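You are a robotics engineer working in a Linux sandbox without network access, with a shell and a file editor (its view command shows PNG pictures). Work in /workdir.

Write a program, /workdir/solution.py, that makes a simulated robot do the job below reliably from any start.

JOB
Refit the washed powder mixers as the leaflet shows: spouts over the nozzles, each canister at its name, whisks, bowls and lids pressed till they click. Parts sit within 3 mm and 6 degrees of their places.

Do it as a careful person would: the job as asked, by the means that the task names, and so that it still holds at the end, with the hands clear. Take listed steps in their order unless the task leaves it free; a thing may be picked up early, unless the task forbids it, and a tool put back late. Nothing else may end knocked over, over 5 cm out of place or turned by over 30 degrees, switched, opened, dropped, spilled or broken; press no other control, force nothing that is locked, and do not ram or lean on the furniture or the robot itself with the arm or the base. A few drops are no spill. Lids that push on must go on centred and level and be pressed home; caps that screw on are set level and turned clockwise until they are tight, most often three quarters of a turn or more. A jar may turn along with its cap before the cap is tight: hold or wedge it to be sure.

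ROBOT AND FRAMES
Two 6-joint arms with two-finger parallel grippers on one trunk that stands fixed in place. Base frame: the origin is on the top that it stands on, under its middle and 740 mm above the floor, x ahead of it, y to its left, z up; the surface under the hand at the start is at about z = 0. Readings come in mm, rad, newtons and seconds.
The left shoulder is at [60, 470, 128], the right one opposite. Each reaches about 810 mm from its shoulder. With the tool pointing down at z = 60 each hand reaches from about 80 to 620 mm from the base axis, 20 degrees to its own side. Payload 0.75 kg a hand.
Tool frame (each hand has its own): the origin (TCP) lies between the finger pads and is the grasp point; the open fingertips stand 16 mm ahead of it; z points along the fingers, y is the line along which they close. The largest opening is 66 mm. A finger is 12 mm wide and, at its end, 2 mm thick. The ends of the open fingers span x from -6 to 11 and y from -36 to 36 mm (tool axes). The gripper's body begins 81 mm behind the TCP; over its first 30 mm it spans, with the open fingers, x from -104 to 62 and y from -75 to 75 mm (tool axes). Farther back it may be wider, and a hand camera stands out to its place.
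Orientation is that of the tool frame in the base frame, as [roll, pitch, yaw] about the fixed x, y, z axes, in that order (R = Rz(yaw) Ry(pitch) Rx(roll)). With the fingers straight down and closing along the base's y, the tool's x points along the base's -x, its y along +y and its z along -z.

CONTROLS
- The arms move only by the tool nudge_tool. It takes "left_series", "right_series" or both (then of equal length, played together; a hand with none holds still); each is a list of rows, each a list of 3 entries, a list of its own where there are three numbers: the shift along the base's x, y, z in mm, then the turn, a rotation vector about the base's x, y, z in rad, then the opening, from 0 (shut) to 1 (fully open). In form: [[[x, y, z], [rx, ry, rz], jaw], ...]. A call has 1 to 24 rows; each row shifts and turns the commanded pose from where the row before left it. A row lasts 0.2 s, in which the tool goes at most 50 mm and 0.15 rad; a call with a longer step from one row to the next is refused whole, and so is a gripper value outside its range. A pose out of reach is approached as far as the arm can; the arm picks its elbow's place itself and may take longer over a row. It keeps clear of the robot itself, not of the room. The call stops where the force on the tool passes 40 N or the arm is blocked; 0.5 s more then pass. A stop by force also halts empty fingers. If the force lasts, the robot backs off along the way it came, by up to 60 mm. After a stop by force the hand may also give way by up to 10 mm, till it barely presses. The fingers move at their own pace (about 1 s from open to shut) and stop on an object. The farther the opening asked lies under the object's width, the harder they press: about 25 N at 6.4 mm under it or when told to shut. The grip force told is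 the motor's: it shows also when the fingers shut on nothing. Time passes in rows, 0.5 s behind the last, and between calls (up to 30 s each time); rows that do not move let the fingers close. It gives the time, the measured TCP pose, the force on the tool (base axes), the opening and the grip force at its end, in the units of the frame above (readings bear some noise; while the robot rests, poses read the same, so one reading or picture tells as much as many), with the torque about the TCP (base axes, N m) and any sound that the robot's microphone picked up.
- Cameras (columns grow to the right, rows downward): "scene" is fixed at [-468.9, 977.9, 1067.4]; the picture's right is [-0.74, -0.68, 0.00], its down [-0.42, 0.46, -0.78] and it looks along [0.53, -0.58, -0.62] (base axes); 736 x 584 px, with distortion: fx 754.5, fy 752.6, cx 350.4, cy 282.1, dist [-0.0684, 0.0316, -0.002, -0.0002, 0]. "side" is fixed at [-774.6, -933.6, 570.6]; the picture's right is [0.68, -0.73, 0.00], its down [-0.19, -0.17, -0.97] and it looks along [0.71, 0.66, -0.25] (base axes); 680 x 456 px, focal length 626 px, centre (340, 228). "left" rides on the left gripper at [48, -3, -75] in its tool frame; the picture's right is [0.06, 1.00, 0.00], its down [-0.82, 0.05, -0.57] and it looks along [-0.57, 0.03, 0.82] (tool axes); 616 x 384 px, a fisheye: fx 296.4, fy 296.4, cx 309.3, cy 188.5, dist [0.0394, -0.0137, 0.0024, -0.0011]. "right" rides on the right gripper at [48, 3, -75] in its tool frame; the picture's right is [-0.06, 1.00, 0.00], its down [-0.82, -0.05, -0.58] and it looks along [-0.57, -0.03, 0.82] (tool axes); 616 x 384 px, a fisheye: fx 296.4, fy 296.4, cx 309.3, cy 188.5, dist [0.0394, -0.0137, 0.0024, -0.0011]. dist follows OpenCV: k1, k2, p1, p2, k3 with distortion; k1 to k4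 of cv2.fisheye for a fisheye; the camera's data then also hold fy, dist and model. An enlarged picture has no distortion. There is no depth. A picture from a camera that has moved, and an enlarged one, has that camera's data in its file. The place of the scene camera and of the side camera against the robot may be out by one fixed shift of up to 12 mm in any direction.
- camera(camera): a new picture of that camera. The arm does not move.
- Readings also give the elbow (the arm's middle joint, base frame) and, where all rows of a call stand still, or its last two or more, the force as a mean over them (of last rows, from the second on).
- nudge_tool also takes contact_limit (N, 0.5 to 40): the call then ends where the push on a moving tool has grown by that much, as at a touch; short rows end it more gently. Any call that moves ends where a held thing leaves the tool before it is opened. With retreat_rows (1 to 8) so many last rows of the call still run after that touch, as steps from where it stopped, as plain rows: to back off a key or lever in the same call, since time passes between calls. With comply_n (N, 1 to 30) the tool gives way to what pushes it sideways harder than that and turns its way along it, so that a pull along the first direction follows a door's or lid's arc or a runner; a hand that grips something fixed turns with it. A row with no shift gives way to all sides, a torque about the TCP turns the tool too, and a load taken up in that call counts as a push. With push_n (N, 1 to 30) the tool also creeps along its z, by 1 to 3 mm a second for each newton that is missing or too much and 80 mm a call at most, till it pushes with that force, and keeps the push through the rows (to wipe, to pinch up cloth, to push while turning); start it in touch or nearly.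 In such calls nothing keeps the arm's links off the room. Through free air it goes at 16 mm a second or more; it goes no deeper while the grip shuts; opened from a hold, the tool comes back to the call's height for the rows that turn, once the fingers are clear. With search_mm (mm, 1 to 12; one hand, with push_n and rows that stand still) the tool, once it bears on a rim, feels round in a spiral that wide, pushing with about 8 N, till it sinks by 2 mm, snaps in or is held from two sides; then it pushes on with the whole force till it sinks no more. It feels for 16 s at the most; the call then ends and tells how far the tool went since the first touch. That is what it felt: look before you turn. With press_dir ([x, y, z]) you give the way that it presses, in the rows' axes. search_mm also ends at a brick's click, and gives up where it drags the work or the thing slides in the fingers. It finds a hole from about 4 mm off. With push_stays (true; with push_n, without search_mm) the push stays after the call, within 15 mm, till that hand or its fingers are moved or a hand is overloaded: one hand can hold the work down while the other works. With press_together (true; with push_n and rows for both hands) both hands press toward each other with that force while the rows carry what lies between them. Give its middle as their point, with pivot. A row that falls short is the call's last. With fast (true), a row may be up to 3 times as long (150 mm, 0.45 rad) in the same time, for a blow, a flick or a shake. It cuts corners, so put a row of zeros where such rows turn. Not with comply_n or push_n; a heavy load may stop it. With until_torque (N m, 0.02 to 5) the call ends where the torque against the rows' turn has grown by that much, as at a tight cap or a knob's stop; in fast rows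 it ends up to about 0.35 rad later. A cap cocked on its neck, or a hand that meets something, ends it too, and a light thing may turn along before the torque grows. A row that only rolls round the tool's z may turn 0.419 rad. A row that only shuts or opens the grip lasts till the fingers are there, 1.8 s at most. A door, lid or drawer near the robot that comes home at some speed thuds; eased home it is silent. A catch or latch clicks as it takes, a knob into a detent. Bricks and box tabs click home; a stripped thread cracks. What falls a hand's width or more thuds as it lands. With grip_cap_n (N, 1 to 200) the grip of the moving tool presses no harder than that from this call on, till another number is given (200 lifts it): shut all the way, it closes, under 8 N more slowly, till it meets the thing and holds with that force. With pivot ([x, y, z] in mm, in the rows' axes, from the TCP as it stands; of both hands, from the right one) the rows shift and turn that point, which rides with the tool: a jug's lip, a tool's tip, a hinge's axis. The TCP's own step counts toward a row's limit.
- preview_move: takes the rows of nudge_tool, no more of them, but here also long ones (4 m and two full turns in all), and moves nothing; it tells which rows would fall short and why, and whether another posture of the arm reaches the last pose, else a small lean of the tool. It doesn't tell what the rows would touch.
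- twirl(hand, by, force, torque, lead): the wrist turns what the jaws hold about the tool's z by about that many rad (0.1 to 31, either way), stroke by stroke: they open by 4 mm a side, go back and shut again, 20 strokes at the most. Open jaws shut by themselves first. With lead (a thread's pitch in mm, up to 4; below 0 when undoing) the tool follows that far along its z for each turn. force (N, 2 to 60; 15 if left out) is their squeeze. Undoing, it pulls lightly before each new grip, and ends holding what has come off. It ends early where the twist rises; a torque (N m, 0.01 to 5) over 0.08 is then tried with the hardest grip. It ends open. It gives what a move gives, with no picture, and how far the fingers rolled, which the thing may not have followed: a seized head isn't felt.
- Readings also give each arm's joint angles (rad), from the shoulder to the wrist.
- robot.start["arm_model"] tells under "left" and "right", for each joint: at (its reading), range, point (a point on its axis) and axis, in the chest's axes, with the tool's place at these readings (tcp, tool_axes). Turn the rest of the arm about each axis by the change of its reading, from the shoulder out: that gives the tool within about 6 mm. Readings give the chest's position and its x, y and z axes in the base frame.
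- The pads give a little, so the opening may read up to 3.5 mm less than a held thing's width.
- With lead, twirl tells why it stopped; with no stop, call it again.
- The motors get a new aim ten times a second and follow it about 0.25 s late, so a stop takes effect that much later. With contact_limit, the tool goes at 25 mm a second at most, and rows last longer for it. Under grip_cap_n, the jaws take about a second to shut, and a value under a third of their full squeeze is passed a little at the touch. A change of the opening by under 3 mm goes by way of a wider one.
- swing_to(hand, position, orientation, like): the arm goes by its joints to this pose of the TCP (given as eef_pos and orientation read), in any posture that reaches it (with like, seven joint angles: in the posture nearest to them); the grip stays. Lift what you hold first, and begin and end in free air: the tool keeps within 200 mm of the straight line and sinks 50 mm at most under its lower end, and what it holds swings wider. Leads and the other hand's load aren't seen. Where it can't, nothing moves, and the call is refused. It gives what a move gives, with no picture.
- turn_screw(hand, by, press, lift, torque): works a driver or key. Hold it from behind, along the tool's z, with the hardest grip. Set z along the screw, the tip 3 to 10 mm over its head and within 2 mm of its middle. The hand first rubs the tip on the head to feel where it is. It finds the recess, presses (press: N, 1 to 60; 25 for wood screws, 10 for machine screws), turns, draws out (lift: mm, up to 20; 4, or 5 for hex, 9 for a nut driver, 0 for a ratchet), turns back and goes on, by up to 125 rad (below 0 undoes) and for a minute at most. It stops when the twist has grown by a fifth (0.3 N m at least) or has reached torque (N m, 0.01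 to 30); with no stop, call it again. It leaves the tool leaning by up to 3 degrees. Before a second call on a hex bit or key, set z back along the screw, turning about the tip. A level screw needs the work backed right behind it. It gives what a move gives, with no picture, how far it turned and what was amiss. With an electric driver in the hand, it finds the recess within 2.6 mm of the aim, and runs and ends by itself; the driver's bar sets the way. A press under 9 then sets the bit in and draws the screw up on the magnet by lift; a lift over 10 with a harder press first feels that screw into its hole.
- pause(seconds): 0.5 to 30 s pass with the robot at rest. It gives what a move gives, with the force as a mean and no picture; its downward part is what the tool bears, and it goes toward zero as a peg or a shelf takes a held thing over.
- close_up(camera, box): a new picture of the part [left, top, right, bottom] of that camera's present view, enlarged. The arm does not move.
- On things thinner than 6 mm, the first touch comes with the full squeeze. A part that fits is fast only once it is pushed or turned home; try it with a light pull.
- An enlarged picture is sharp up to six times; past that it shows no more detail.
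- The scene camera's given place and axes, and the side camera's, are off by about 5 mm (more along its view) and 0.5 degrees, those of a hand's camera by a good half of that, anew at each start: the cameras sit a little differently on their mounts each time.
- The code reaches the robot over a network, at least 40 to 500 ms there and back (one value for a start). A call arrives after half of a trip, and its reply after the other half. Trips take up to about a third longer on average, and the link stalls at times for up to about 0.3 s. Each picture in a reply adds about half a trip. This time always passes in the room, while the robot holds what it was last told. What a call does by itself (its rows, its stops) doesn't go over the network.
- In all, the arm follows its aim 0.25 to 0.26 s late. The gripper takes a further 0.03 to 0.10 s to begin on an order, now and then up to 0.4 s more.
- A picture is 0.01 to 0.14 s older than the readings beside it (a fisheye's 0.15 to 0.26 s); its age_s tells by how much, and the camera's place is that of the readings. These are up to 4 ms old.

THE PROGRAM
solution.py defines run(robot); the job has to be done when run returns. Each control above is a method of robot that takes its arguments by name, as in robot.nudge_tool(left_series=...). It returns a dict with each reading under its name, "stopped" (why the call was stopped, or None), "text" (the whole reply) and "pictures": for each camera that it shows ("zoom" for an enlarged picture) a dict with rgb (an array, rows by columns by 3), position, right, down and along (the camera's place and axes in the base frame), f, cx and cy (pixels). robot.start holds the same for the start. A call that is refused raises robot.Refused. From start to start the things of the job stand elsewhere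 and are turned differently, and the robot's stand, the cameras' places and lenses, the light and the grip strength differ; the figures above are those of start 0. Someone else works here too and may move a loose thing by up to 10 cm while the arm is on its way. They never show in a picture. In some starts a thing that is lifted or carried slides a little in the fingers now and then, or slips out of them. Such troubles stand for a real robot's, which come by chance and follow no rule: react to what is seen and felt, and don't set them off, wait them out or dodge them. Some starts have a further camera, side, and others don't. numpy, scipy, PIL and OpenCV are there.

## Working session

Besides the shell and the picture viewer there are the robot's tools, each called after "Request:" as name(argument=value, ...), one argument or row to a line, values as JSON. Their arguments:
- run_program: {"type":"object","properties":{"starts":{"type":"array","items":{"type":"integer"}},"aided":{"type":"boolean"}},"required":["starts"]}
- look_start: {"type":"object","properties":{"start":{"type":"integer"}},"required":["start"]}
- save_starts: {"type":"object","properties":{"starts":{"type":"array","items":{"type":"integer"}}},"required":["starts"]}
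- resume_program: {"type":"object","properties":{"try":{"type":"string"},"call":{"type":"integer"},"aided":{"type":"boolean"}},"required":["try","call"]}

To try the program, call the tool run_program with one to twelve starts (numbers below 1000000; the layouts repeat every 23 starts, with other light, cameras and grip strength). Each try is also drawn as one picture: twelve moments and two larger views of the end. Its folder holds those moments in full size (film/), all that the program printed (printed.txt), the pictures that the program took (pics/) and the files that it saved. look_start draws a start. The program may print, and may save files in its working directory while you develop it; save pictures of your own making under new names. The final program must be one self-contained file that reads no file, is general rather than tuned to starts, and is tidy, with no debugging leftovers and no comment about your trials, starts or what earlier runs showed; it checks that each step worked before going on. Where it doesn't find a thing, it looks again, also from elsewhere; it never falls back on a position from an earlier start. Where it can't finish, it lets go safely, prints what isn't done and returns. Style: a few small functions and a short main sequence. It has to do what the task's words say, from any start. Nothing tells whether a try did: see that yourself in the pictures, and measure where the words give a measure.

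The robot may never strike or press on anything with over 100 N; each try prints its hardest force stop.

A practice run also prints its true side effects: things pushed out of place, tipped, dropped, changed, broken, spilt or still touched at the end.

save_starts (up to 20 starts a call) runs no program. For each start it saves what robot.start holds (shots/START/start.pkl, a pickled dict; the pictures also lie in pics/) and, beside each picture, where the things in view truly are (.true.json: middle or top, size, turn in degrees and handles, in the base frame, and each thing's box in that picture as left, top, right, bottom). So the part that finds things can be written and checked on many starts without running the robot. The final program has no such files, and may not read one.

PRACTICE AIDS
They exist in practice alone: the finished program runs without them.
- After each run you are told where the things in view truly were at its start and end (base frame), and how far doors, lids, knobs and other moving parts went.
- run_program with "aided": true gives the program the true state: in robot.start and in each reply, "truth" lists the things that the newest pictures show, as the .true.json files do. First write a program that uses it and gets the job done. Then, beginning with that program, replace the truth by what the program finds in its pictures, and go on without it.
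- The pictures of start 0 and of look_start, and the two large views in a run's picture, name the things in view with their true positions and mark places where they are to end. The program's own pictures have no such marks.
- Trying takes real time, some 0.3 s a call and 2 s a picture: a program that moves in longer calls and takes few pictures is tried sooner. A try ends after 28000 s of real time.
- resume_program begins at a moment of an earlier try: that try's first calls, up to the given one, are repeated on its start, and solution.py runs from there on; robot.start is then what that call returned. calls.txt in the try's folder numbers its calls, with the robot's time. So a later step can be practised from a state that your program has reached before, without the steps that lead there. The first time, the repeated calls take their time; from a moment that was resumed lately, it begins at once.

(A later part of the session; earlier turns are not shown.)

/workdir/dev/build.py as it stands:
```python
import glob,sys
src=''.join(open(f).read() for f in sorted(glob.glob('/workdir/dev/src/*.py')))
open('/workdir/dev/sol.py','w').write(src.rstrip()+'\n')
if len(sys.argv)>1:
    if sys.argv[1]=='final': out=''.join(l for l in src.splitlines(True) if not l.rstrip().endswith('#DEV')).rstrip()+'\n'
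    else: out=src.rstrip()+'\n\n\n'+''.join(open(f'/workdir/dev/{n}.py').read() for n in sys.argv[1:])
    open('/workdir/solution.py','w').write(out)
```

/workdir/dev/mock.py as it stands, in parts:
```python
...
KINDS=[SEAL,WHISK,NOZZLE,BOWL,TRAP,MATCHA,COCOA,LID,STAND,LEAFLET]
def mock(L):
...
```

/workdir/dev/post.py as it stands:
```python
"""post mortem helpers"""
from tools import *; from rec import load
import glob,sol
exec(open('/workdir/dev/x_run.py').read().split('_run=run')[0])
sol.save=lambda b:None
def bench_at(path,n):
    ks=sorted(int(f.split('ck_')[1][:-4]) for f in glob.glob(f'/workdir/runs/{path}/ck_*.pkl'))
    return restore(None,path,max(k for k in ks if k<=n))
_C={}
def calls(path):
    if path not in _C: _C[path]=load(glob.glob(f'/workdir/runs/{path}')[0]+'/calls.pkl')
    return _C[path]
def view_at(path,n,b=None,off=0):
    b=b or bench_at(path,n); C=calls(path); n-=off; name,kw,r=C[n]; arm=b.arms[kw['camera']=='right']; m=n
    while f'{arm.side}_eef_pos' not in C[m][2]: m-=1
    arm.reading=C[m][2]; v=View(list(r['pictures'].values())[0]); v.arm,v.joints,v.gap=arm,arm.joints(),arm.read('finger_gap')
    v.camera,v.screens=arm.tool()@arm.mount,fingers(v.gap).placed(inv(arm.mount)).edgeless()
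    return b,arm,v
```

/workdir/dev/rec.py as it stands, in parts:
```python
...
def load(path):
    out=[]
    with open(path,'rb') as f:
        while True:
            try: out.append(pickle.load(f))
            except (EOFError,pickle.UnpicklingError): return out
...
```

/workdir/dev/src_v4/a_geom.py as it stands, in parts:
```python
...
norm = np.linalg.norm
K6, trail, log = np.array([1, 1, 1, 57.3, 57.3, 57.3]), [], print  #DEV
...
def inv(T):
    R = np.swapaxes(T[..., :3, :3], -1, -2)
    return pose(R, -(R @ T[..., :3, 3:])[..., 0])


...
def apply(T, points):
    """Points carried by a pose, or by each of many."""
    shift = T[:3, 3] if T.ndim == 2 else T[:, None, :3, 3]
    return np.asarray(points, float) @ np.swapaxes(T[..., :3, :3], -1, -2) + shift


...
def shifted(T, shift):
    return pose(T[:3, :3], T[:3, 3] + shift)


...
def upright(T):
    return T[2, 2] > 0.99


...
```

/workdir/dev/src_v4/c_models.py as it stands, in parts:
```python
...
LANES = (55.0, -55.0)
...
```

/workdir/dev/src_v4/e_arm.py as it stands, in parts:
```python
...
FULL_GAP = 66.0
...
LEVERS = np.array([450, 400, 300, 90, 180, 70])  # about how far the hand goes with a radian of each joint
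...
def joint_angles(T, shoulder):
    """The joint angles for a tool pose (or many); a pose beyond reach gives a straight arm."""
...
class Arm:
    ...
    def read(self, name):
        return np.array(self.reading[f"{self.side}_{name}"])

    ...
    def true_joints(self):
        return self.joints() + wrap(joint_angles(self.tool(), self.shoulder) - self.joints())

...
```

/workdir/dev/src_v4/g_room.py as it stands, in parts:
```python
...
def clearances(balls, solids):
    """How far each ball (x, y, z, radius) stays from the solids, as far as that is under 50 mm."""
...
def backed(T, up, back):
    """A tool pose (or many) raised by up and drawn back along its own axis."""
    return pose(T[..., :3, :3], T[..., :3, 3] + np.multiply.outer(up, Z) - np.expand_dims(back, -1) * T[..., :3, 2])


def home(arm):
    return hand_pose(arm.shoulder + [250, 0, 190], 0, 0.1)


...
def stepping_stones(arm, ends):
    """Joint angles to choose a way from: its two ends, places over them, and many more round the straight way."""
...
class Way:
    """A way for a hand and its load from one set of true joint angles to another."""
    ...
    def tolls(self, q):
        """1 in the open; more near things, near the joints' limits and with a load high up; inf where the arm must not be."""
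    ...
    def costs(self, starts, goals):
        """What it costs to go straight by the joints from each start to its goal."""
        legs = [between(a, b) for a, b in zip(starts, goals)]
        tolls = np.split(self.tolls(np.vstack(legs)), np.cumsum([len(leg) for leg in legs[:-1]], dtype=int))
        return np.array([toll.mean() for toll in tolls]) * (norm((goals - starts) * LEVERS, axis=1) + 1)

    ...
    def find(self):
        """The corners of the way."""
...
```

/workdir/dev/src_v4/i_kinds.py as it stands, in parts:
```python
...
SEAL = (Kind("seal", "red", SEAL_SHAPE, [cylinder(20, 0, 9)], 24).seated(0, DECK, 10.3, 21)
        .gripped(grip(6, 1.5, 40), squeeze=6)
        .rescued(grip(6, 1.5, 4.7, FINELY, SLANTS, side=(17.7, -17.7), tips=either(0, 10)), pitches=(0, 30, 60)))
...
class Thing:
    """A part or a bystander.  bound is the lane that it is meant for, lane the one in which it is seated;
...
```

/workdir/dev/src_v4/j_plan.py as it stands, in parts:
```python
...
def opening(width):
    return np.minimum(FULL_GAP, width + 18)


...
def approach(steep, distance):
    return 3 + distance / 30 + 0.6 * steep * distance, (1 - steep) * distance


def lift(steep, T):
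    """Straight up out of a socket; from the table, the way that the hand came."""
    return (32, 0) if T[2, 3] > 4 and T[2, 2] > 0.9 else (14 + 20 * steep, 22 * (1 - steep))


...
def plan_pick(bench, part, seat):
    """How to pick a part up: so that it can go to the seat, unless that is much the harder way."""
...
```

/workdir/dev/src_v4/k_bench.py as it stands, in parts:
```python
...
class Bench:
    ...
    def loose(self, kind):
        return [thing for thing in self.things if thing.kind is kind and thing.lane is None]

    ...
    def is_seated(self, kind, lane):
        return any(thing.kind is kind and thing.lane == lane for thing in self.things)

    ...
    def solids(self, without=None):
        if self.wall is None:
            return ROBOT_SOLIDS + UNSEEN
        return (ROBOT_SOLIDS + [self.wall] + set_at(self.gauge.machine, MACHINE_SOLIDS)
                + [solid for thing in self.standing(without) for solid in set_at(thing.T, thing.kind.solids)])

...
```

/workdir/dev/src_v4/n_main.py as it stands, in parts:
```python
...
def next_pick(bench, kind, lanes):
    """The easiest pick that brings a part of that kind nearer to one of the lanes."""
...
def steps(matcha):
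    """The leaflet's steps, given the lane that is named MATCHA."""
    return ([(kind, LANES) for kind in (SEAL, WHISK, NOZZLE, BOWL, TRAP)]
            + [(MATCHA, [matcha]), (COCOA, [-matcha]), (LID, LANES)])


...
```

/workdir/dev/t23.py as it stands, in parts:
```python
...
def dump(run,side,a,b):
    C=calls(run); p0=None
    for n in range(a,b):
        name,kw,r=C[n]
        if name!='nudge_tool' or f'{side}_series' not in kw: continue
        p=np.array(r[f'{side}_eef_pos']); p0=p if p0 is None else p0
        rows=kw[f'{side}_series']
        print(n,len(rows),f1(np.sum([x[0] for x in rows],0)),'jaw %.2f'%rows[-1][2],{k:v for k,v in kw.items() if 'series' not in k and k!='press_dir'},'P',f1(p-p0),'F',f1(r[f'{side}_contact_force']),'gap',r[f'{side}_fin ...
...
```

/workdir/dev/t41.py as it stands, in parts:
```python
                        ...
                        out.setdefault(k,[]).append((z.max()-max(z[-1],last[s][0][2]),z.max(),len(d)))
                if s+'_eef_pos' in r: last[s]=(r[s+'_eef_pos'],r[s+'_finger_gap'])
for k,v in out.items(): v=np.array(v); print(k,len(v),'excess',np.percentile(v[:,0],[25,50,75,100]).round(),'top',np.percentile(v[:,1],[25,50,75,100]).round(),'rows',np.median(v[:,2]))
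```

View /workdir/pics/a.png

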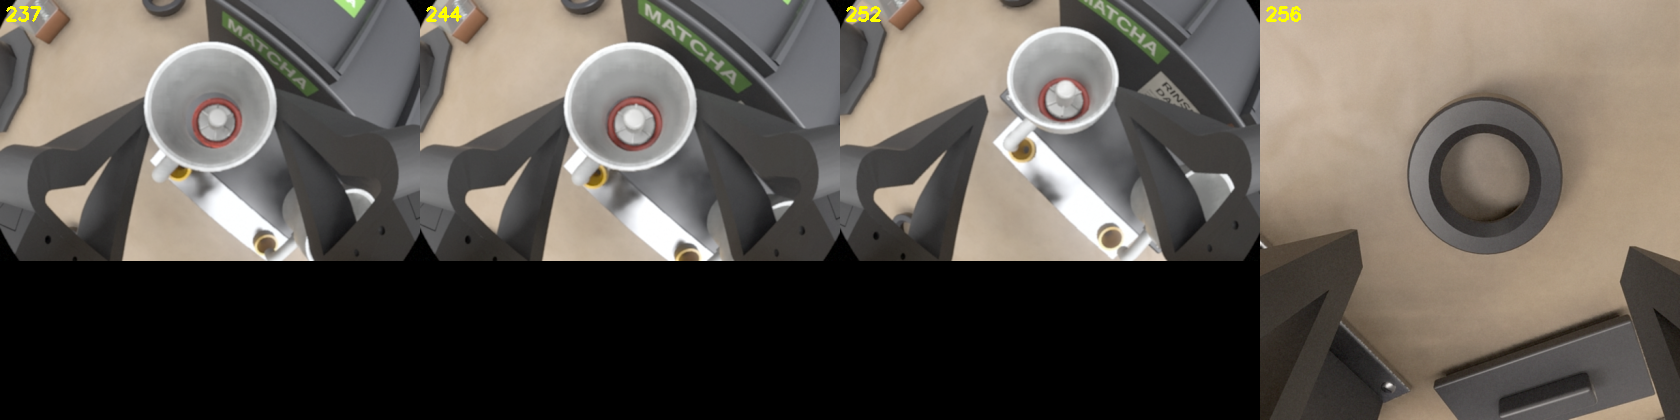

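```bash
cd /workdir; cat > dev/t46.py <<'E'
"""for every press that needed more than 5 N: kind, lean, sequence of pushes"""
import sys,re,glob,collections
sys.path.insert(0,'/workdir/dev')
from rec import load
import numpy as np
tot=collections.Counter()
for d in sorted(sum([glob.glob(f'/workdir/runs/{r}_start*') for r in sys.argv[1:]],[])):
    try: C=load(d+'/calls.pkl')
    except Exception as e: continue
    takes=[(int(m[3]),m[1],m[2],m[4],m[5]) for m in re.finditer(r'TAKE (.*) (left|right) call (\d+) cost \S+ lean (\d+) width (\S+)',open(d+'/log.txt').read())]
    for (a,kind,side,lean,w),nx in zip(takes,takes[1:]+[(len(C),)]):
        if kind not in('whisk','bowl','lid'): continue
        seq=[];hard=False;z0=None
        for n in range(a,min(nx[0],len(C))):
            name,kw,r=C[n]
            if name!='nudge_tool' or side+'_series' not in kw: continue
            p=np.array(r[side+'_eef_pos'])
            if kw.get('push_n',0)>4 or r.get('heard'):
                seq.append('%s%s:%.0f(%.0f)F%.0f%s'%(kw.get('push_n','-'),'s' if 'search_mm' in kw else '',p[2]-z0[2],np.hypot(*(p-z0)[:2]),r[side+'_contact_force'][2],'*' if r.get('heard') else ''))
                hard|=kw.get('push_n',0)>5
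            z0=p
        if seq: tot[kind,hard]+=1
        if hard: print(d[-12:],kind,'lean',lean,'w',w,' '.join(seq))
    del C
print(sorted(tot.items()))
E
python3 dev/t46.py 024 025 028 029
```

```text
Traceback (most recent call last):
  File "/workdir/dev/t46.py", line 19, in <module>
    seq.append('%s%s:%.0f(%.0f)F%.0f%s'%(kw.get('push_n','-'),'s' if 'search_mm' in kw else '',p[2]-z0[2],np.hypot(*(p-z0)[:2]),r[side+'_contact_force'][2],'*' if r.get('heard') else ''))
                                                                                                    ~~^^^
TypeError: 'NoneType' object is not subscriptable
```

```bash
cd /workdir; sed -i 's/seq=\[\];hard=False;z0=None/seq=[];hard=False;z0=np.zeros(3)/' dev/t46.py; python3 dev/t46.py 024 025 028 029
```

```text
/024_start37 lid lean 40 w 13.2 5:-21(1)F1 13:-32(1)F1 20:-32(2)F0 28:-9(2)F16 5:-25(0)F2 13:-30(1)F1 20:-30(1)F1 28:-6(4)F22 5:-22(1)F1 13:-29(1)F1 20:-27(2)F2 28:-16(3)F16
/024_start37 lid lean 30 w 50.0 5:-21(0)F1 13:-32(1)F2 20:-34(2)F1 28:-5(1)F17 5:-21(2)F2 13:-32(1)F2 20:-30(2)F2 28:-10(1)F16 5:-22(0)F2 13:-33(2)F2 20:-29(1)F1 28:-8(1)F18
/024_start37 lid lean 30 w 50.0 5:-21(1)F2 13:-31(1)F1 20:-34(2)F1 28:-6(2)F16 5:-22(0)F2 13:-31(1)F2 20:-28(2)F2 28:-13(2)F16 5:-22(1)F1 13:-29(2)F1 20:-27(1)F2 28:-18(2)F15
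/024_start37 lid lean 30 w 50.0 5:-23(0)F3 13:-32(1)F2 20:-34(2)F1 28:-5(1)F17 5:-21(1)F2 13:-33(1)F2 20:-31(2)F0 28:-10(2)F15 5:-22(0)F2 13:-31(2)F1 20:-30(2)F2 28:-13(2)F14
/025_start47 whisk lean 10 w 13 5:0(0)F7 13:-3(0)F15*
/025_start47 whisk lean 10 w 13 5:0(0)F7 13:-4(0)F15*
/025_start52 whisk lean 10 w 13 5:-0(0)F7 13:-4(0)F15*
/025_start52 whisk lean 10 w 13 5:0(0)F7 13:-3(1)F14*
/025_start54 whisk lean 10 w 13 5:-0(0)F7 13:-3(0)F13 20:-1(1)F21*
/025_start54 whisk lean 20 w 13 5:0(0)F10 13:-3(0)F14*
/025_start55 whisk lean 10 w 13 5:-1(0)F7 13:-5(0)F17*
/025_start55 whisk lean 10 w 13 5:-0(0)F8 13:-5(0)F16*
/025_start58 whisk lean 10 w 13 5:-0(0)F7 13:-5(0)F14*
/025_start58 whisk lean 10 w 13 5:-0(0)F7 13:-5(0)F16*
/025_start59 whisk lean 20 w 13 5:0(0)F7 13:-5(0)F15*
/025_start59 whisk lean 10 w 13 5:-0(0)F7 13:-4(0)F17*
/025_start60 whisk lean 10 w 13 5:-0(0)F6 8s:-4(2)F8 13:-1(1)F15*
/025_start60 whisk lean 10 w 13 5:-0(0)F6 13:-4(0)F14*
/025_start60 lid lean 20 w 13.2 5:-0(0)F6 8s:-1(2)F3*
/025_start60 lid lean 40 w 13.2 5:-0(1)F7 13:-2(1)F13*
/025_start62 whisk lean 10 w 13 5:-0(0)F6 13:-4(0)F14*
/025_start62 whisk lean 10 w 13 5:0(0)F7 13:-4(0)F13*
/025_start65 whisk lean 10 w 13 5:-0(0)F6 13:-4(0)F15*
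/025_start65 whisk lean 10 w 13 5:0(0)F6 13:-5(0)F14*
/025_start67 whisk lean 10 w 13 5:0(0)F7 13:-4(0)F14*
/025_start67 whisk lean 10 w 13 5:0(0)F6 8s:-4(1)F9 13:-0(0)F14 20:-4(1)F22*
/025_start67 bowl lean 20 w 58 5:-1(1)F6 13:-0(0)F14 20:0(0)F20 28:-1(1)F28 5:-1(1)F2*
/025_start67 lid lean 20 w 13.2 5:-0(0)F8 8s:-7(1)F6*
/025_start67 lid lean 30 w 50.0 5:-0(0)F6 13:-2(0)F12*
/025_start68 whisk lean 10 w 13 5:0(0)F7 13:-4(0)F10*
/025_start68 whisk lean 10 w 13 5:-0(0)F7 13:-5(1)F15*
/025_start68 bowl lean 0 w 58 5:-0(1)F7 13:-7(1)F16*
/025_start68 lid lean 30 w 50.0 5:-1(1)F8 13:-2(0)F12*
/025_start72 whisk lean 10 w 13 5:-0(0)F8 13:-5(0)F16*
/025_start72 whisk lean 20 w 13 5:-0(0)F7 13:-5(0)F16*
/025_start72 bowl lean 0 w 58 5:-1(0)F7 13:-9(2)F14*
/025_start72 lid lean 40 w 13.2 5:-1(1)F8 8s:-7(2)F2*
028_start104 whisk lean 10 w 13 5:0(0)F8 8s:-4(1)F-1*
028_start104 whisk lean 10 w 13 5:-0(0)F7 13:-5(0)F17*
028_start105 whisk lean 20 w 13 5:-2(0)F8 13:-6(1)F15*
028_start105 whisk lean 10 w 13 5:-0(0)F7 13:-2(0)F14 20:-2(1)F20 28:-5(0)F31*
028_start105 bowl lean 0 w 58 5:-1(0)F7 13:-1(0)F11 20:-6(3)F21*
028_start105 bowl lean 0 w 58 5:-0(0)F7 13:-7(1)F17*
028_start105 lid lean 20 w 13.2 5:-0(0)F7 8s:-3(6)F11 13:-0(2)F14 20:0(1)F25 28:-4(2)F29 5:-1(1)F8*
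028_start105 lid lean 30 w 50.0 5:-1(1)F8 13:-2(1)F13*
028_start106 whisk lean 10 w 13 5:-0(0)F6 13:-4(0)F16*
028_start106 whisk lean 10 w 13 5:-1(0)F8 13:-5(1)F14*
028_start106 lid lean 20 w 13.2 5:0(1)F7 13:-1(1)F13*
028_start107 whisk lean 10 w 13 5:-0(0)F6 13:-5(1)F15*
028_start107 whisk lean 20 w 13 5:-2(0)F7 13:-5(1)F14*
028_start107 lid lean 20 w 13.2 5:-0(2)F8 13:-1(1)F14*
028_start107 lid lean 30 w 50.0 5:-0(1)F7 13:-2(1)F12*
028_start108 whisk lean 10 w 13 5:-0(0)F6 13:-5(1)F16*
028_start108 whisk lean 10 w 13 5:-0(0)F8 13:-2(0)F14*
028_start108 lid lean 30 w 13.2 5:-2(0)F8 13:-0(1)F13 20:-1(1)F21 28:-0(1)F30 5:-2(1)F9*
028_start108 lid lean 40 w 50.0 5:-0(0)F7 8s:-6(7)F2*
028_start109 whisk lean 10 w 13 5:-0(0)F7 8s:-5(2)F0*
028_start109 whisk lean 20 w 13 5:-2(0)F6 13:-5(0)F12*
028_start109 lid lean 20 w 13.2 5:-0(1)F8 8s:-8(1)F0*
028_start109 lid lean 30 w 50.0 5:-0(1)F5 13:-2(1)F12*
028_start110 whisk lean 10 w 13 5:-1(0)F7 8s:-6(4)F1*
028_start110 whisk lean 10 w 13 5:-1(0)F8 8s:-5(1)F2*
028_start110 bowl lean 20 w 58 5:-1(1)F7 13:-2(1)F12 20:-8(4)F19*
028_start110 lid lean 30 w 13.2 5:-0(0)F7 8s:-7(4)F1*
028_start111 whisk lean 10 w 13 5:-0(0)F6 13:-4(0)F14*
028_start111 whisk lean 20 w 13 5:-0(0)F7 8s:-5(2)F1*
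028_start111 bowl lean 40 w 58 5:-1(1)F6 13:-6(2)F12 20:-0(1)F20 28:-24(5)F10*
028_start112 whisk lean 10 w 13 5:-0(0)F7 13:-5(0)F17*
028_start112 whisk lean 10 w 13 5:0(0)F6 13:-4(0)F14*
028_start112 lid lean 20 w 13.2 5:-0(1)F7 13:-1(1)F14*
028_start113 whisk lean 10 w 13 5:0(0)F6 13:-3(0)F11*
028_start114 whisk lean 10 w 13 5:0(0)F6 13:-2(0)F11 20:-5(1)F18*
028_start114 whisk lean 10 w 13 5:-0(0)F6 13:-5(0)F18*
028_start114 bowl lean 10 w 58 5:-0(0)F7 13:-7(3)F16*
028_start114 lid lean 30 w 50.0 5:0(2)F8 8s:-3(0)F12 13:0(1)F15 20:0(0)F22 28:0(0)F31 5:-1(0)F7 8s:-2(3)F12 13:0(1)F15 20:-0(0)F22 28:-0(0)F30
028_start115 whisk lean 10 w 13 5:-0(0)F7 13:-3(1)F13 20:-5(0)F19*
028_start115 whisk lean 10 w 13 5:-0(0)F7 13:-4(1)F13*
029_start117 whisk lean 10 w 13 5:0(0)F7 13:-4(0)F15*
029_start117 whisk lean 10 w 13 5:-0(0)F7 13:-4(0)F17*
029_start117 bowl lean 30 w 58 5:-0(0)F5 13:-1(0)F13 20:-4(1)F6 28:-6(3)F29*
029_start117 lid lean 30 w 50.0 5:-1(1)F6 13:-2(2)F13*
029_start118 whisk lean 10 w 13 5:-1(0)F6 8s:-5(0)F-1*
029_start118 whisk lean 30 w 13 5:-0(0)F7 13:-5(0)F14*
029_start118 bowl lean 30 w 58 5:-0(0)F7 13:-2(4)F12 20:-5(1)F19 28:-1(2)F28 5:-1(1)F6 13:-6(1)F15*
029_start118 lid lean 40 w 13.2 5:-1(0)F6 5:-1(1)F8 5:-5(1)F6 13:-1(1)F12*
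029_start119 whisk lean 10 w 13 5:-0(0)F7 13:-4(0)F16*
029_start119 whisk lean 10 w 13 5:-0(0)F7 13:-4(1)F12*
029_start119 bowl lean 40 w 58 5:-1(2)F6 13:-6(2)F13 20:-2(3)F16 28:-35(1)F15* -:1(8)F2* -:39(29)F-2*
029_start120 whisk lean 10 w 13 5:0(0)F6 13:-4(1)F14*
029_start120 whisk lean 10 w 13 5:-0(0)F7 13:-4(0)F14*
029_start120 lid lean 40 w 13.2 5:-2(0)F8 5:-2(1)F4 13:-5(1)F13*
029_start121 whisk lean 10 w 13 5:0(0)F6 13:-3(0)F12 20:-5(0)F23*
029_start121 whisk lean 10 w 13 5:0(0)F8 13:-4(0)F15*
029_start121 bowl lean 10 w 58 5:-0(0)F8 8s:-10(1)F6*
029_start121 lid lean 50 w 13.2 5:-2(1)F7 5:-0(1)F7 13:-1(2)F12*
029_start122 whisk lean 10 w 13 5:-1(0)F8 13:-5(0)F17*
029_start122 whisk lean 30 w 13 5:-1(0)F8 13:-2(1)F16 20:-1(1)F21 28:-4(4)F28 5:-4(1)F6 13:-2(4)F12 20:-9(5)F15 28:-4(4)F20 5:-1(1)F7 13:-0(0)F15 20:0(1)F20 28:-0(1)F30 5:-9(1)F8
029_start122 whisk lean 10 w 13 5:-2(0)F7 13:-6(1)F16*
029_start122 bowl lean 30 w 58 5:-7(0)F3 13:-2(1)F14*
029_start122 lid lean 30 w 50.0 5:-4(1)F7 13:-2(1)F12*
029_start124 whisk lean 10 w 13 5:-0(0)F7 8s:-5(3)F7*
029_start124 whisk lean 10 w 13 5:-0(0)F6 13:-5(0)F16*
029_start124 bowl lean 30 w 58 5:-0(0)F6 13:-1(2)F12 20:-7(2)F18*
029_start124 lid lean 40 w 13.2 5:-4(1)F7 13:-0(1)F13 20:-1(0)F19*
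029_start125 whisk lean 10 w 13 5:-0(0)F6 13:-4(0)F16*
029_start125 whisk lean 10 w 13 5:-0(0)F7 13:-4(0)F14*
029_start125 lid lean 30 w 50.0 5:-0(0)F6 5:-0(0)F6 13:-2(0)F12*
029_start126 whisk lean 10 w 13 5:-0(0)F7 8s:-4(0)F3*
029_start126 whisk lean 10 w 13 5:-0(0)F6 13:-4(0)F15*
029_start126 lid lean 30 w 50.0 5:0(1)F7 13:-1(0)F12*
029_start127 whisk lean 10 w 13 5:-0(0)F6 13:-4(0)F14*
029_start127 whisk lean 10 w 13 5:-0(0)F6 13:-6(1)F15*
029_start127 bowl lean 30 w 58 5:-5(1)F2 13:-4(1)F11*
029_start127 lid lean 40 w 50.0 5:-3(1)F5 13:-1(1)F10*
[(('bowl', False), 50), (('bowl', True), 15), (('lid', False), 33), (('lid', True), 31), (('whisk', False), 1), (('whisk', True), 68)]
```

```bash
cd /workdir; cat dev/src/l_survey.py; cat dev/x_run.py; cat > /tmp/d2.py <<'E'
import sys,time
sys.path.insert(0,'/workdir/dev')
from post import *
b=bench_at('029_start123',55)
C=calls('029_start123')
for arm in b.arms:
    m=55
    while f'{arm.side}_eef_pos' not in C[m][2]: m-=1
    arm.reading=C[m][2]
print([(t.kind.name[:4],t.T[:3,3].round()) for t in b.things if t.T[0,3]>480], b.wall)
pick=next_pick(b,SEAL,[l for l in LANES if not b.is_seated(SEAL,l)])
arm=pick.arm; print(arm.side,pick.cost,pick.steep,pick.width)
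arm.jaw=opening(pick.width)/FULL_GAP
T=backed(pick.part.T@pick.open,*approach(pick.steep,60))
way=Way(arm,np.array([arm.true_joints(),joint_angles(T,arm.shoulder)]),b.solids())
print(way.ends.round(2),way.end_gaps,way.end_room,arm.read('finger_gap'),T.round(2))
st=stepping_stones(arm,way.ends); tl=way.tolls(st); print(np.isfinite(tl[:2]),np.isfinite(tl[2:16]),np.isfinite(tl[16:30]),np.isfinite(tl).sum())
E
python3 /tmp/d2.py
```

```text
# ---------------------------------------------------------- looking around

# Where the left hand's camera looks, which way and from how far; the right one does the mirror image.
SURVEY = [((340, 0, 80), (0.45, -0.45, -0.77), 400), ((330, 0, 80), (0.1, -0.6, -0.8), 310), ((330, 0, 80), (0.6, -0.1, -0.8), 310),
          ((150, 90, 0), -Z, 370), ((170, 300, 0), -Z, 370), ((400, 400, 0), -Z, 420), ((510, 130, 0), -Z, 420)]


def viewpoint(arm, target, direction, distance, solids):
    """A tool pose from which the camera sees the target, as nearly along that direction as the arm allows."""
    aim = inv(arm.mount @ pose(rot(0.2 * X), (0, 0, 0)) @ flat(0, 0, distance))
    slant, heading, spin = grid((0, 15, 30, 45), range(0, 360, 30), range(0, 360, 30)) * DEG
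    ways = hand_pose(target, heading, slant, heading + spin) @ aim
    astray = np.arccos(np.clip(unit(target - (ways @ arm.mount)[:, :3, 3]) @ unit(direction), -1, 1))
    costs = tool_costs(arm, ways, FULL_GAP, [(-25, 0)], solids) + (astray / 0.25) ** 2
    if np.isinf(costs.min()):
        raise Trouble("no place to look from")
    return ways[costs.argmin()]


def calibrate_on(bench, view):
    if bench.gauge is None:
        fit = search_machine(view)
        if fit.support > 0.5:
            bench.gauge = Gauge(bench.arms, flat(*fit.T[:2, 3], 0, yaw_of(fit.T)))
    else:
        fit = sight_machine(view, bench.gauge)
    if fit.support > 0.5 and fit.count > 150:
        e = offset(fit.T, bench.gauge.machine)  #DEV
        bench.gauge.add(view, fit)
        log(view.arm.side, view.arm.robot.n, 'sup %.2f n %d' % (fit.support, fit.count), f1(e * K6), 'M', f1(bench.gauge.machine[:3, 3]), 'cam', f1(view.camera[:3, 3]), f1(view.camera[:3, 2]))  #DEV
    else: log(view.arm.side, view.arm.robot.n, 'NO FIT sup %.2f n %d' % (fit.support, fit.count))  #DEV


def tour(bench, arm):
    """Views of the whole of an arm's half of the table, one by one."""
    mirror, solids = np.array([1, np.sign(arm.shoulder[1]), 1]), bench.solids() + UNSEEN
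    bench.clear_for(arm)
    for target, direction, distance in SURVEY:
        travel(arm, viewpoint(arm, target * mirror, direction * mirror, distance, solids), solids)
        yield


def survey(bench):
    """Look the table over with both hands, and learn on the way where the machine stands and how the arms err."""
    views = []
    for arm in bench.arms:
        for _ in tour(bench, arm):
            if arm.mount_support < 0.8:
                find_mount(arm)
            views.append(arm.look())
            calibrate_on(bench, views[-1])
    if bench.gauge is None:
        raise Trouble("the machine was not found")
    for view in views:
        view.camera = view.arm.tool_at(view.joints) @ view.arm.mount
        sort_colours(view, bench.gauge.machine)
    return views


def glance(bench, arm, kind, points=()):
    """A view in which to seek a part of that kind; all known things are blank in it,
    but for red and amber, which only seals and nozzles show."""
    view = arm.look(points)
    sort_colours(view, bench.gauge.machine, kind in (WHISK, BOWL))
    telling = ~view.blank & view.colours[kind.colour] & (kind in (SEAL, NOZZLE))
    for thing in sorted(bench.standing(), key=lambda thing: thing.kind is kind):
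        explain(view, thing)
        view.blank &= ~telling | (thing.kind is kind)
    return view


def look_round(bench, kind, place, distance, points=()):
    """Views of a place from several sides."""
    arm = min(bench.arms, key=lambda arm: norm(arm.shoulder - place))
    solids = bench.solids() + [cylinder(distance - 120, 0, place[2] + 110, *place[:2])]
    bench.clear_for(arm)
    for heading in (0, 2, 4):
        travel(arm, viewpoint(arm, place, (0.45 * np.cos(heading), 0.45 * np.sin(heading), -1), distance, solids), solids)
        yield glance(bench, arm, kind, points)


def examine(bench, kind, place):
    """The part of that kind that lies near a place, or None."""
    corners = place + (20 + 0.7 * kind.size.max()) * grid((-1, 1), (-1, 1), (0, 0.6)).T
    views = list(look_round(bench, kind, place, 270, corners))
    T, support = any_way(bench, views, kind, place)
    T = with_spout(bench, views, kind, T) if kind.spout else T
    points = apply(T, kind.shape.edges[:, :3])
    gap = clearances(np.insert(points, 3, 0, axis=1), bench.solids() + [TABLE_TOP]).min()
    height = points[:, 2].min() - bench.ground(points.mean(0)[None])[0, 2]
    log('  EXAMINED', kind.name, views[-1].arm.robot.n, 'sup %.2f gap %.1f height %.0f' % (support, gap, height), f1(T[:3, 3]), 'pitch %.0f' % (np.arccos(T[2, 2]) / DEG), [(round(np.arccos(U[2, 2]) / DEG), round(float(s), 2)) for U, s in trail[-16:]][::-3]); trail.clear()  #DEV
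    return Thing(kind, T) if support > 0.43 and abs(gap) < 8 and height < 40 else None


def hiding_places(bench, kind):
    """Where a missing part may be: round the places where it was last, on the machine there, or anywhere on the table."""
    for last in bench.lost.get(kind, []):
        yield from blots(bench, list(look_round(bench, kind, last, 340)), kind)
        if last[2] > 0:
            yield last
    yield from blots(bench, [glance(bench, arm, kind) for arm in bench.arms for _ in tour(bench, arm)], kind, 3)


def look_for(bench, kind):
    for place in hiding_places(bench, kind):
        part = examine(bench, kind, place)
        if part:
            return bench.things.append(part)
    raise Trouble(f"a {kind.name} cannot be found")


import sys,time,pickle,traceback,glob; sys.path.insert(0,'/workdir/dev')
from rec import Recorder
KINDS=[SEAL,WHISK,NOZZLE,BOWL,TRAP,MATCHA,COCOA,LID,STAND,LEAFLET]
def save(b):
    A=[{k:(v.__dict__ if k=='lens' else b.things.index(v) if k=='load' and v else v) for k,v in a.__dict__.items() if k!='robot'} for a in b.arms]
    TH=[{**t.__dict__,'kind':KINDS.index(t.kind)} for t in b.things]
    pickle.dump((A,b.gauge.machine,TH,b.wall,b.area,{KINDS.index(k):v for k,v in b.lost.items()}),open(f'ck_{b.arms[0].robot.n}.pkl','wb'))
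def restore(robot,path,n):
    A,M,TH,wall,area,lost=pickle.load(open(glob.glob(f'/workdir/runs/{path}/ck_{n}.pkl')[0],'rb')); b=Bench.__new__(Bench); b.arms=[]; b.things=[]
    if robot: robot.n=n
    b.wall,b.area,b.lost=wall,area,{KINDS[k]:v if isinstance(v,list) else [v] for k,v in lost.items()}
    for d in TH: t=Thing(None,None); t.__dict__.update(d); t.kind=KINDS[d['kind']]; b.things.append(t)
    for d in A:
        a=Arm.__new__(Arm); a.__dict__.update(d); a.shunned=[]; a.robot=robot; a.lens=View.__new__(View); a.lens.__dict__.update(d['lens']); b.arms.append(a)
        a.load=None if d['load'] is None else b.things[d['load']]
    b.gauge=Gauge(b.arms,M)
    return b
_run=run
def run(robot):
    out=sys.stdout; sys.stdout=open('log.txt','w',buffering=1); t=time.time(); robot=Recorder(robot)
    try:
        if RESUME:
            b=restore(robot,*RESUME); HOOK(b); free_hands(b)
            for kind,lanes in steps(55.0): refit(b,kind,lanes)
            b.clear_for(None)
        else: _run(robot)
    except Exception: print(traceback.format_exc()[-1200:])
    print('END real %.0f cpu %.0f calls %d'%(time.time()-t,time.process_time(),robot.n))
RESUME=None
HOOK=lambda b:None
[('leaf', array([670., 337.,  -1.])), ('lid', array([591., -43.,  -1.])), ('lid', array([507., 239.,  -0.])), ('seal', array([579.,  66.,  -2.]))] (array([[   1.,   -0.,    0., 1144.],
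       [   0.,    1.,    0.,    0.],
       [   0.,    0.,    1.,  500.],
       [   0.,    0.,    0.,    1.]]), array([ 356., 1000.,  500.]), False)
left 9.58019325211393 1 4.7
[[-1.09  0.41  1.32  0.16  1.34 -1.11]
 [-0.68  1.01  0.53 -0.03  1.21 -0.4 ]] [35.9   6.26] 0.03367539096840344 57.9 [[ -0.91   0.29   0.28 572.91]
 [  0.22   0.94  -0.26  51.99]
 [ -0.34  -0.17  -0.93  58.94]
 [  0.     0.     0.     1.  ]]
[ True  True] [ True  True  True  True  True  True  True  True  True  True False False False False] [False  True False False  True False False False False False False False False False] 651
```

```bash
cd /workdir; cat dev/t45.py dev/mock.py; cat dev/ed.py; ls shots | wc -l; ls shots | head -40 | tr '\n' ' '
```

```text
"""moved parts: how often can no hand get at them"""
from mock import *
rng=np.random.default_rng(int(sys.argv[1])); bad=[]
for L in range(int(sys.argv[1]),23,2):
    b=mock(L); out=[]; n=0
    for k,lanes in steps(55.0):
        for p,y in zip(sorted(b.loose(k),key=lambda t:-t.T[1,3]),lanes):
            T0=p.T
            for i in range(7):
                a,d=rng.uniform(0,6.3),rng.uniform(40,100)*(i>0); p.T=shifted(T0,[d*np.cos(a),d*np.sin(a),-T0[2,3]*(i>0)*upright(T0)])
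                pts=apply(p.T,k.shape.edges[::5,:3]); gap=clearances(np.insert(pts,3,0,axis=1),b.solids(p)).min()
                if i and gap<6: continue
                c=plan_pick(b,p,None).cost; n+=1
                if c>12: out.append('%s%s(%.0f,%.0f)g%.0f:%.0f'%('*'*(i==0),k.name[:2],*p.T[:2,3],gap,c)); bad.append((L,KINDS.index(k),y,p.T,c))
            p.T,p.lane=b.seat(k,y),y
    print('L%d n%d/%d'%(L,len(b.things),n),*out,flush=True)
pickle.dump(bad,open(f'/tmp/bad{sys.argv[1]}.pkl','wb'))
"""a detected bench for each layout, for offline planning"""
from surv import *; import sol
KINDS=[SEAL,WHISK,NOZZLE,BOWL,TRAP,MATCHA,COCOA,LID,STAND,LEAFLET]
def mock(L):
    p=f'/workdir/dev/cache/bench_{L}.pk'
    if not os.path.exists(p):
        run,s=[a for a in ALL if a[1]%23==L][-1]; b,V=get(s,run); old=sol.log; sol.log=lambda *a:None; take_stock(b,V); sol.log=old
        for t in b.things: t.kind=KINDS.index(t.kind)
        pickle.dump(b,open(p,'wb'))
    b=pickle.load(open(p,'rb'))
    for t in b.things: t.kind=KINDS[t.kind]
    return b
def sub(p,*pairs):
    p='/workdir/dev/src/'+p.replace('.py','')+'.py'; s=open(p).read()
    for a,b in zip(pairs[::2],pairs[1::2]):
        assert s.count(a)==1,(p,s.count(a),a[:70]); s=s.replace(a,b)
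    open(p,'w').write(s)
def swap(p,first,upto,new):
    """replace from the text `first` up to the text `upto` (None: the end)"""
    p='/workdir/dev/src/'+p.replace('.py','')+'.py'; s=open(p).read(); i=s.index(first); j=s.index(upto,i+1) if upto else len(s)
    open(p,'w').write(s[:i]+new+s[j:])
23
0 1 10 11 12 13 14 15 16 17 18 19 2 20 21 22 3 4 5 6 7 8 9 
```

```bash
cd /workdir; cat > dev/t47.py <<'E'
"""moved parts: does the way planner get to the pick and on from it (only awkward picks)"""
from mock import *
import time
sol.log=lambda *a:None
rng=np.random.default_rng(int(sys.argv[1])); cases=[]
for L in range(int(sys.argv[1]),23,2):
    b=mock(L); out=[]; n=0
    for k,lanes in steps(55.0):
        for p,y in zip(sorted(b.loose(k),key=lambda t:-t.T[1,3]),lanes):
            T0=p.T
            for i in range(5):
                a,d=rng.uniform(0,6.3),rng.uniform(40,100)*(i>0); p.T=shifted(T0,[d*np.cos(a),d*np.sin(a),-T0[2,3]*(i>0)*upright(T0)])
                pts=apply(p.T,k.shape.edges[::5,:3]); gap=clearances(np.insert(pts,3,0,axis=1),b.solids(p)).min()
                if i and gap<6: continue
                pick=plan_pick(b,p,b.seat(k,y)); n+=1
                if np.isinf(pick.cost) or pick.cost<3.5: continue
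                arm=pick.arm
                cases.append((L,b.arms.index(arm),KINDS.index(k),pick.cost,pick.width,pick.steep,p.T,pick.open,pick.held,pick.direct,b.seat(k,y),b.solids(),b.solids(p)))
            p.T,p.lane=b.seat(k,y),y
    print('L%d n%d'%(L,n),len(cases),flush=True)
pickle.dump(cases,open(f'/tmp/cases{sys.argv[1]}.pkl','wb'))
E
cat > dev/t48.py <<'E'
from mock import *
import time
cases=pickle.load(open(f'/tmp/cases{sys.argv[1]}.pkl','rb')); fails=[]; t=time.time(); costs=[]; B={}
for n,(L,a,ki,cost,width,steep,T,op,held,direct,seat,solids,solids2) in enumerate(cases):
    if L not in B: B={L:mock(L)}
    arm=B[L].arms[a]; k=KINDS[ki]; arm.load=None; arm.jaw=opening(width)/FULL_GAP; arm.reading=dict(arm.reading); arm.reading[arm.side+'_finger_gap']=58.0
    for tag,A,G,S in (('to',home(arm),backed(T@op,*approach(steep,60)),solids),('from',backed(T@op,*lift(steep,T)),home(arm),solids2)):
        if tag=='from':
            p=Thing(k,T); p.in_hand=inv(held); arm.load=p; arm.jaw=0; arm.reading[arm.side+'_finger_gap']=width
        w=Way(arm,joint_angles(np.array([A,G]),arm.shoulder),S)
        try: c=w.find(); costs.append(w.costs(c[:-1],c[1:]).sum())
        except Trouble: fails.append('%d:%s%s(%.0f,%.0f)c%.0f'%(n,tag,k.name[:2],*T[:2,3],cost))
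print(len(cases),'cases',len(fails),'fail','median cost %.0f mean %.0f'%(np.median(costs),np.mean(costs)),'%.2fs'%((time.time()-t)/2/len(cases)),*fails)
E
export OMP_NUM_THREADS=1 OPENBLAS_NUM_THREADS=1; python3 dev/build.py >/dev/null; (python3 dev/t47.py 0 | tail -1; python3 dev/t48.py 0) & (python3 dev/t47.py 1 | tail -1; python3 dev/t48.py 1) ; wait
```

```text
L21 n51 38
L22 n58 44
38 cases 0 fail median cost 1100 mean 1153 0.22s
44 cases 0 fail median cost 1087 mean 1288 0.21s
```

```bash
cd /workdir; cat >> /tmp/d2.py <<'E'
keep = np.union1d([0, 1], np.flatnonzero(np.isfinite(tl))[:350]); S=st[keep]
d=norm((S-S[1])*LEVERS,axis=1); o=np.argsort(d)[1:30]
print(d[o].round(), way.costs(S[o],0*S[o]+S[1]).round())
d=norm((S-S[0])*LEVERS,axis=1); o=np.argsort(d)[1:30]
print(d[o].round(), way.costs(S[o],0*S[o]+S[0]).round())
E
python3 /tmp/d2.py | tail -8
```

```text
 [-0.68  1.01  0.53 -0.03  1.21 -0.4 ]] [35.9   6.26] 0.03367539096840344 57.9 [[ -0.91   0.29   0.28 572.91]
 [  0.22   0.94  -0.26  51.99]
 [ -0.34  -0.17  -0.93  58.94]
 [  0.     0.     0.     1.  ]]
[ True  True] [ True  True  True  True  True  True  True  True  True  True False False False False] [False  True False False  True False False False False False False False False False] 651
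[ 60.  63.  66.  73.  74.  89.  90. 104. 107. 113. 130. 134. 136. 136. 139. 141. 145. 145. 146. 147. 150. 151. 152. 160. 162. 162. 163. 163. 168.] [  inf   inf   inf   inf   inf   inf   inf   inf   inf   inf   inf   inf   inf   inf   inf   inf   inf   inf   inf  939.   inf  944.  966.   inf 1079.   inf   inf   inf
   inf]
[24. 25. 27. 28. 29. 32. 34. 40. 41. 43. 44. 48. 49. 54. 55. 56. 59. 60. 62. 64. 64. 64. 67. 68. 69. 71. 73. 74. 76.] [ 27.  26.  28.  69.  51.  33.  35.  76.  51.  44. 123.  51.  60.  55.  56.  69.  60.  61.  95.  65.  66.  65.  68. 247.  70.  74.  74.  88.  77.]
```

```bash
cd /workdir; for f in runs/025_start*/log.txt runs/02[89]_start*/log.txt; do awk -v f=$(basename $(dirname $f)) '/^TAKE/{k=$2; lean=$9} k=="bowl" && /^   (over|down|push|search|miss)|HEARD/{ if($1=="over"){printf "\n%s L%s ", substr(f,1,3) substr(f,10), lean}; if($1=="HEARD") printf "* "; else printf "%s%s %s %s] ", substr($1,1,1), $2,$3,$4}' $f; done | grep "m\[" | cut -c1-200; echo; for f in runs/025_start*/log.txt runs/02[89]_start*/log.txt; do awk '/^TAKE/{k=$2; lean=$9} k=="bowl" && /^   (over|down|push|search|miss)|HEARD/{ if($1=="over"){printf "\nL%s ", lean}; if($1=="down") printf "%s %s %s] ", $2,$3,$4; if($1=="push") printf "P"}' $f; done | grep -v P | tr '\n' ' ' | cut -c1-1500
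```

```text
029117 L30 o[0.2 -0.8 12.2] d[0.2 1.6 7.0] p[0.2 1.6 6.6] m[0.2 1.4 6.5] * 
029118 L30 o[0.6 -0.2 13.6] d[1.0 -1.7 6.6] p[1.4 -1.7 6.3] m[0.5 -1.8 6.7] 
029118 L30 o[0.4 0.0 15.9] d[1.0 0.8 5.7] p[2.3 -0.8 4.6] m[0.9 -0.3 4.9] * 
029119 L40 o[0.0 0.3 13.7] d[0.9 2.2 6.0] p[2.7 3.6 5.4] m[0.9 1.6 5.4] * * * 
029122 L30 o[-0.7 1.2 15.4] d[1.8 0.3 6.4] p[1.4 0.6 -0.3] m[-0.8 0.2 0.1] * 
029124 L30 o[0.0 0.7 11.6] d[0.1 2.0 6.7] p[0.2 2.0 6.5] m[0.4 1.4 6.5] * 
029127 L30 o[-0.7 2.7 13.7] d[1.5 -0.1 6.2] p[1.8 0.1 1.4] m[-0.1 -0.4 2.4] * 

 L30 [-0.6 -0.4 1.7]  L20 [0.9 -0.8 2.7]  L0 [-0.3 0.4 3.8]  L10 [0.6 1.0 1.3]  L30 [-0.2 -0.3 4.8]  L30 [0.7 1.1 3.6]  L30 [-0.3 0.5 3.1]  L0 [-0.5 -0.6 2.5]  L0 [0.2 -0.1 1.2]  L0 [0.1 0.5 -1.1]  L0 [0.5 -0.6 1.2]  L0 [1.2 -0.7 5.4]  L0 [-0.1 0.1 -0.7]  
```

```bash
cd /workdir; grep -B3 -A4 "Trying" runs/029_start117/log.txt | cut -c1-190; echo ======; grep -B12 -A4 "Trying" runs/029_start120/log.txt | cut -c1-170;
```

```text
  see steam trap 253 sup 0.80 310 [0.3 0.3 0.1 0.1 0.3 0.0]
  settle 3.4,-46.0/1.5 0.8,1.0/0.4
  see steam trap 255 sup 0.01 313 [0.2 0.8 0.4 -0.0 0.0 -0.1]
Trying again: the steam trap is not where it was
  blots steam trap [24.0 80.0 0.0] 0.02 [684.0 120.0 0.0] 0.01
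  EXAMINED steam trap 271 sup 0.19 gap -16.5 height 2 [20.9 55.6 26.7] pitch 71 [(82, 0.17), (70, 0.12), (109, 0.17), (70, 0.14), (71, 0.07), (156, 0.08)]
  EXAMINED steam trap 278 sup 0.45 gap 5.0 height 5 [717.7 137.1 39.4] pitch 116 [(116, 0.3), (60, 0.26), (117, 0.39), (67, 0.09), (43, 0.07), (115, 0.33)]
TAKE steam trap left call 278 cost 0.6 lean 20 width 58.0 direct True
--
  CHECK steam trap 311 sup 0.74 [0.1 0.1 0.4 0.2 0.4 -0.1]
TAKE steam trap left call 311 cost 9.5 lean 55 width 12.2 direct False
  see steam trap 313 sup 0.04 308 [3.4 -0.1 2.2 -0.7 -0.9 0.7]
Trying again: the steam trap is not where it was
  blots steam trap
  blots steam trap [412.0 144.0 140.0] 0.02 [228.0 508.0 0.0] 0.01
  EXAMINED steam trap 336 sup 0.56 gap -2.2 height -2 [382.1 150.6 171.0] pitch 105 [(93, 0.23), (77, 0.44), (90, 0.27), (105, 0.21), (109, 0.15), (79, 0.22)]
TAKE steam trap right call 336 cost 2.3 lean 50 width 58.0 direct True
  see steam trap 340 sup 0.13 278 [-3.9 -3.0 -6.9 -1.6 0.1 1.7]
Trying again: the steam trap is not where it was
  blots steam trap [320.0 -24.0 140.0] 0.07
  EXAMINED steam trap 357 sup 0.00 gap -7.7 height 83 [295.8 -11.5 167.0] pitch 91 [(96, 0.0), (86, 0.0), (117, 0.0), (73, 0.0), (58, 0.0), (91, 0.0)]
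  blots steam trap
  blots steam trap [24.0 76.0 0.0] 0.02 [224.0 512.0 0.0] 0.01
======
  settle 15.3,-56.9/1.8 0.7,-0.3/0.6
  see seal 63 sup 0.93 400 [0.2 -0.2 -0.1 0.2 0.3 0.1]
  settle 7.1,-23.0/1.0 0.7,0.3/0.4
  gap 23.8 4.2 [0.8 -0.4 1.0 -0.0 -0.4 -0.1]
  held 67 sup 0.78 406 [1.4 -0.6 0.6 -0.6 -0.2 0.3] 2 gap 23.8
  turn cost 0.5
  held 70 sup 0.70 406 [-0.1 0.1 -0.3 -0.4 0.2 0.0] 2 gap 23.8
  mach sup 0.69 922 [-0.5 0.6 1.0 -0.3 -0.4 -0.1]
  settle 6.2,-23.8/3.1 2.2,4.7/0.2 0.9,-1.1/0.4
  held 73 sup 0.70 390 [0.4 0.1 -1.4 -0.7 -3.0 0.1] 2 gap 36.9
  mach sup 0.80 636 [0.0 0.2 0.1 0.0 -0.1 -0.2]
    STOP 74 stopped in row 1 (left hand): the held thing left the tool; the commanded pose is now the measured one
Trying again: the hand was stopped: stopped in row 1 (left hand): the held thing left the tool; the commanded pose is now the measured one
  stopover pitch 0 cost 0.2
  turn cost 0.1
Trying again: the seal is not in the fingers
  blots seal [308.0 -52.0 54.6] 0.12
  EXAMINED seal 96 sup 0.89 gap -0.0 height 1 [313.4 -51.9 56.0] pitch 0 [(0, 0.89), (0, 0.89), (0, 0.89), (0, 0.89), (0, 0.89), (0, 0.89)]
TAKE seal right call 96 cost 0.2 lean 10 width 40.0 direct True
  see seal 98 sup 0.82 349 [-0.4 0.6 -0.3 -0.1 0.1 -1.7]
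  settle 6.2,-35.4/2.9 1.7,-0.9/0.4
  see seal 100 sup 0.86 347 [-0.0 0.4 0.4 0.0 -0.1 -0.5]
  settle 4.8,-23.9/0.8 0.5,-1.3/0.3
  gap 39.5 6.6 [-0.5 0.9 0.9 -0.2 -0.0 0.4]
    STOP 103 stopped in row 12 (right hand): the held thing left the tool; the commanded pose is now the measured one
Trying again: the seal did not come up
   open [-0.9 1.0 26.9 0.5 0.6 138.9] F [0.9 -0.1 0.0] gap 58.0
  mach sup 0.89 831 [0.0 -0.7 -0.7 0.1 -0.1 -0.1]
  CHECK seal 108 sup 0.82 [0.2 0.2 0.6 -0.5 0.4 0.4]
TAKE whisk right call 108 cost 0.1 lean 10 width 13 direct True
```

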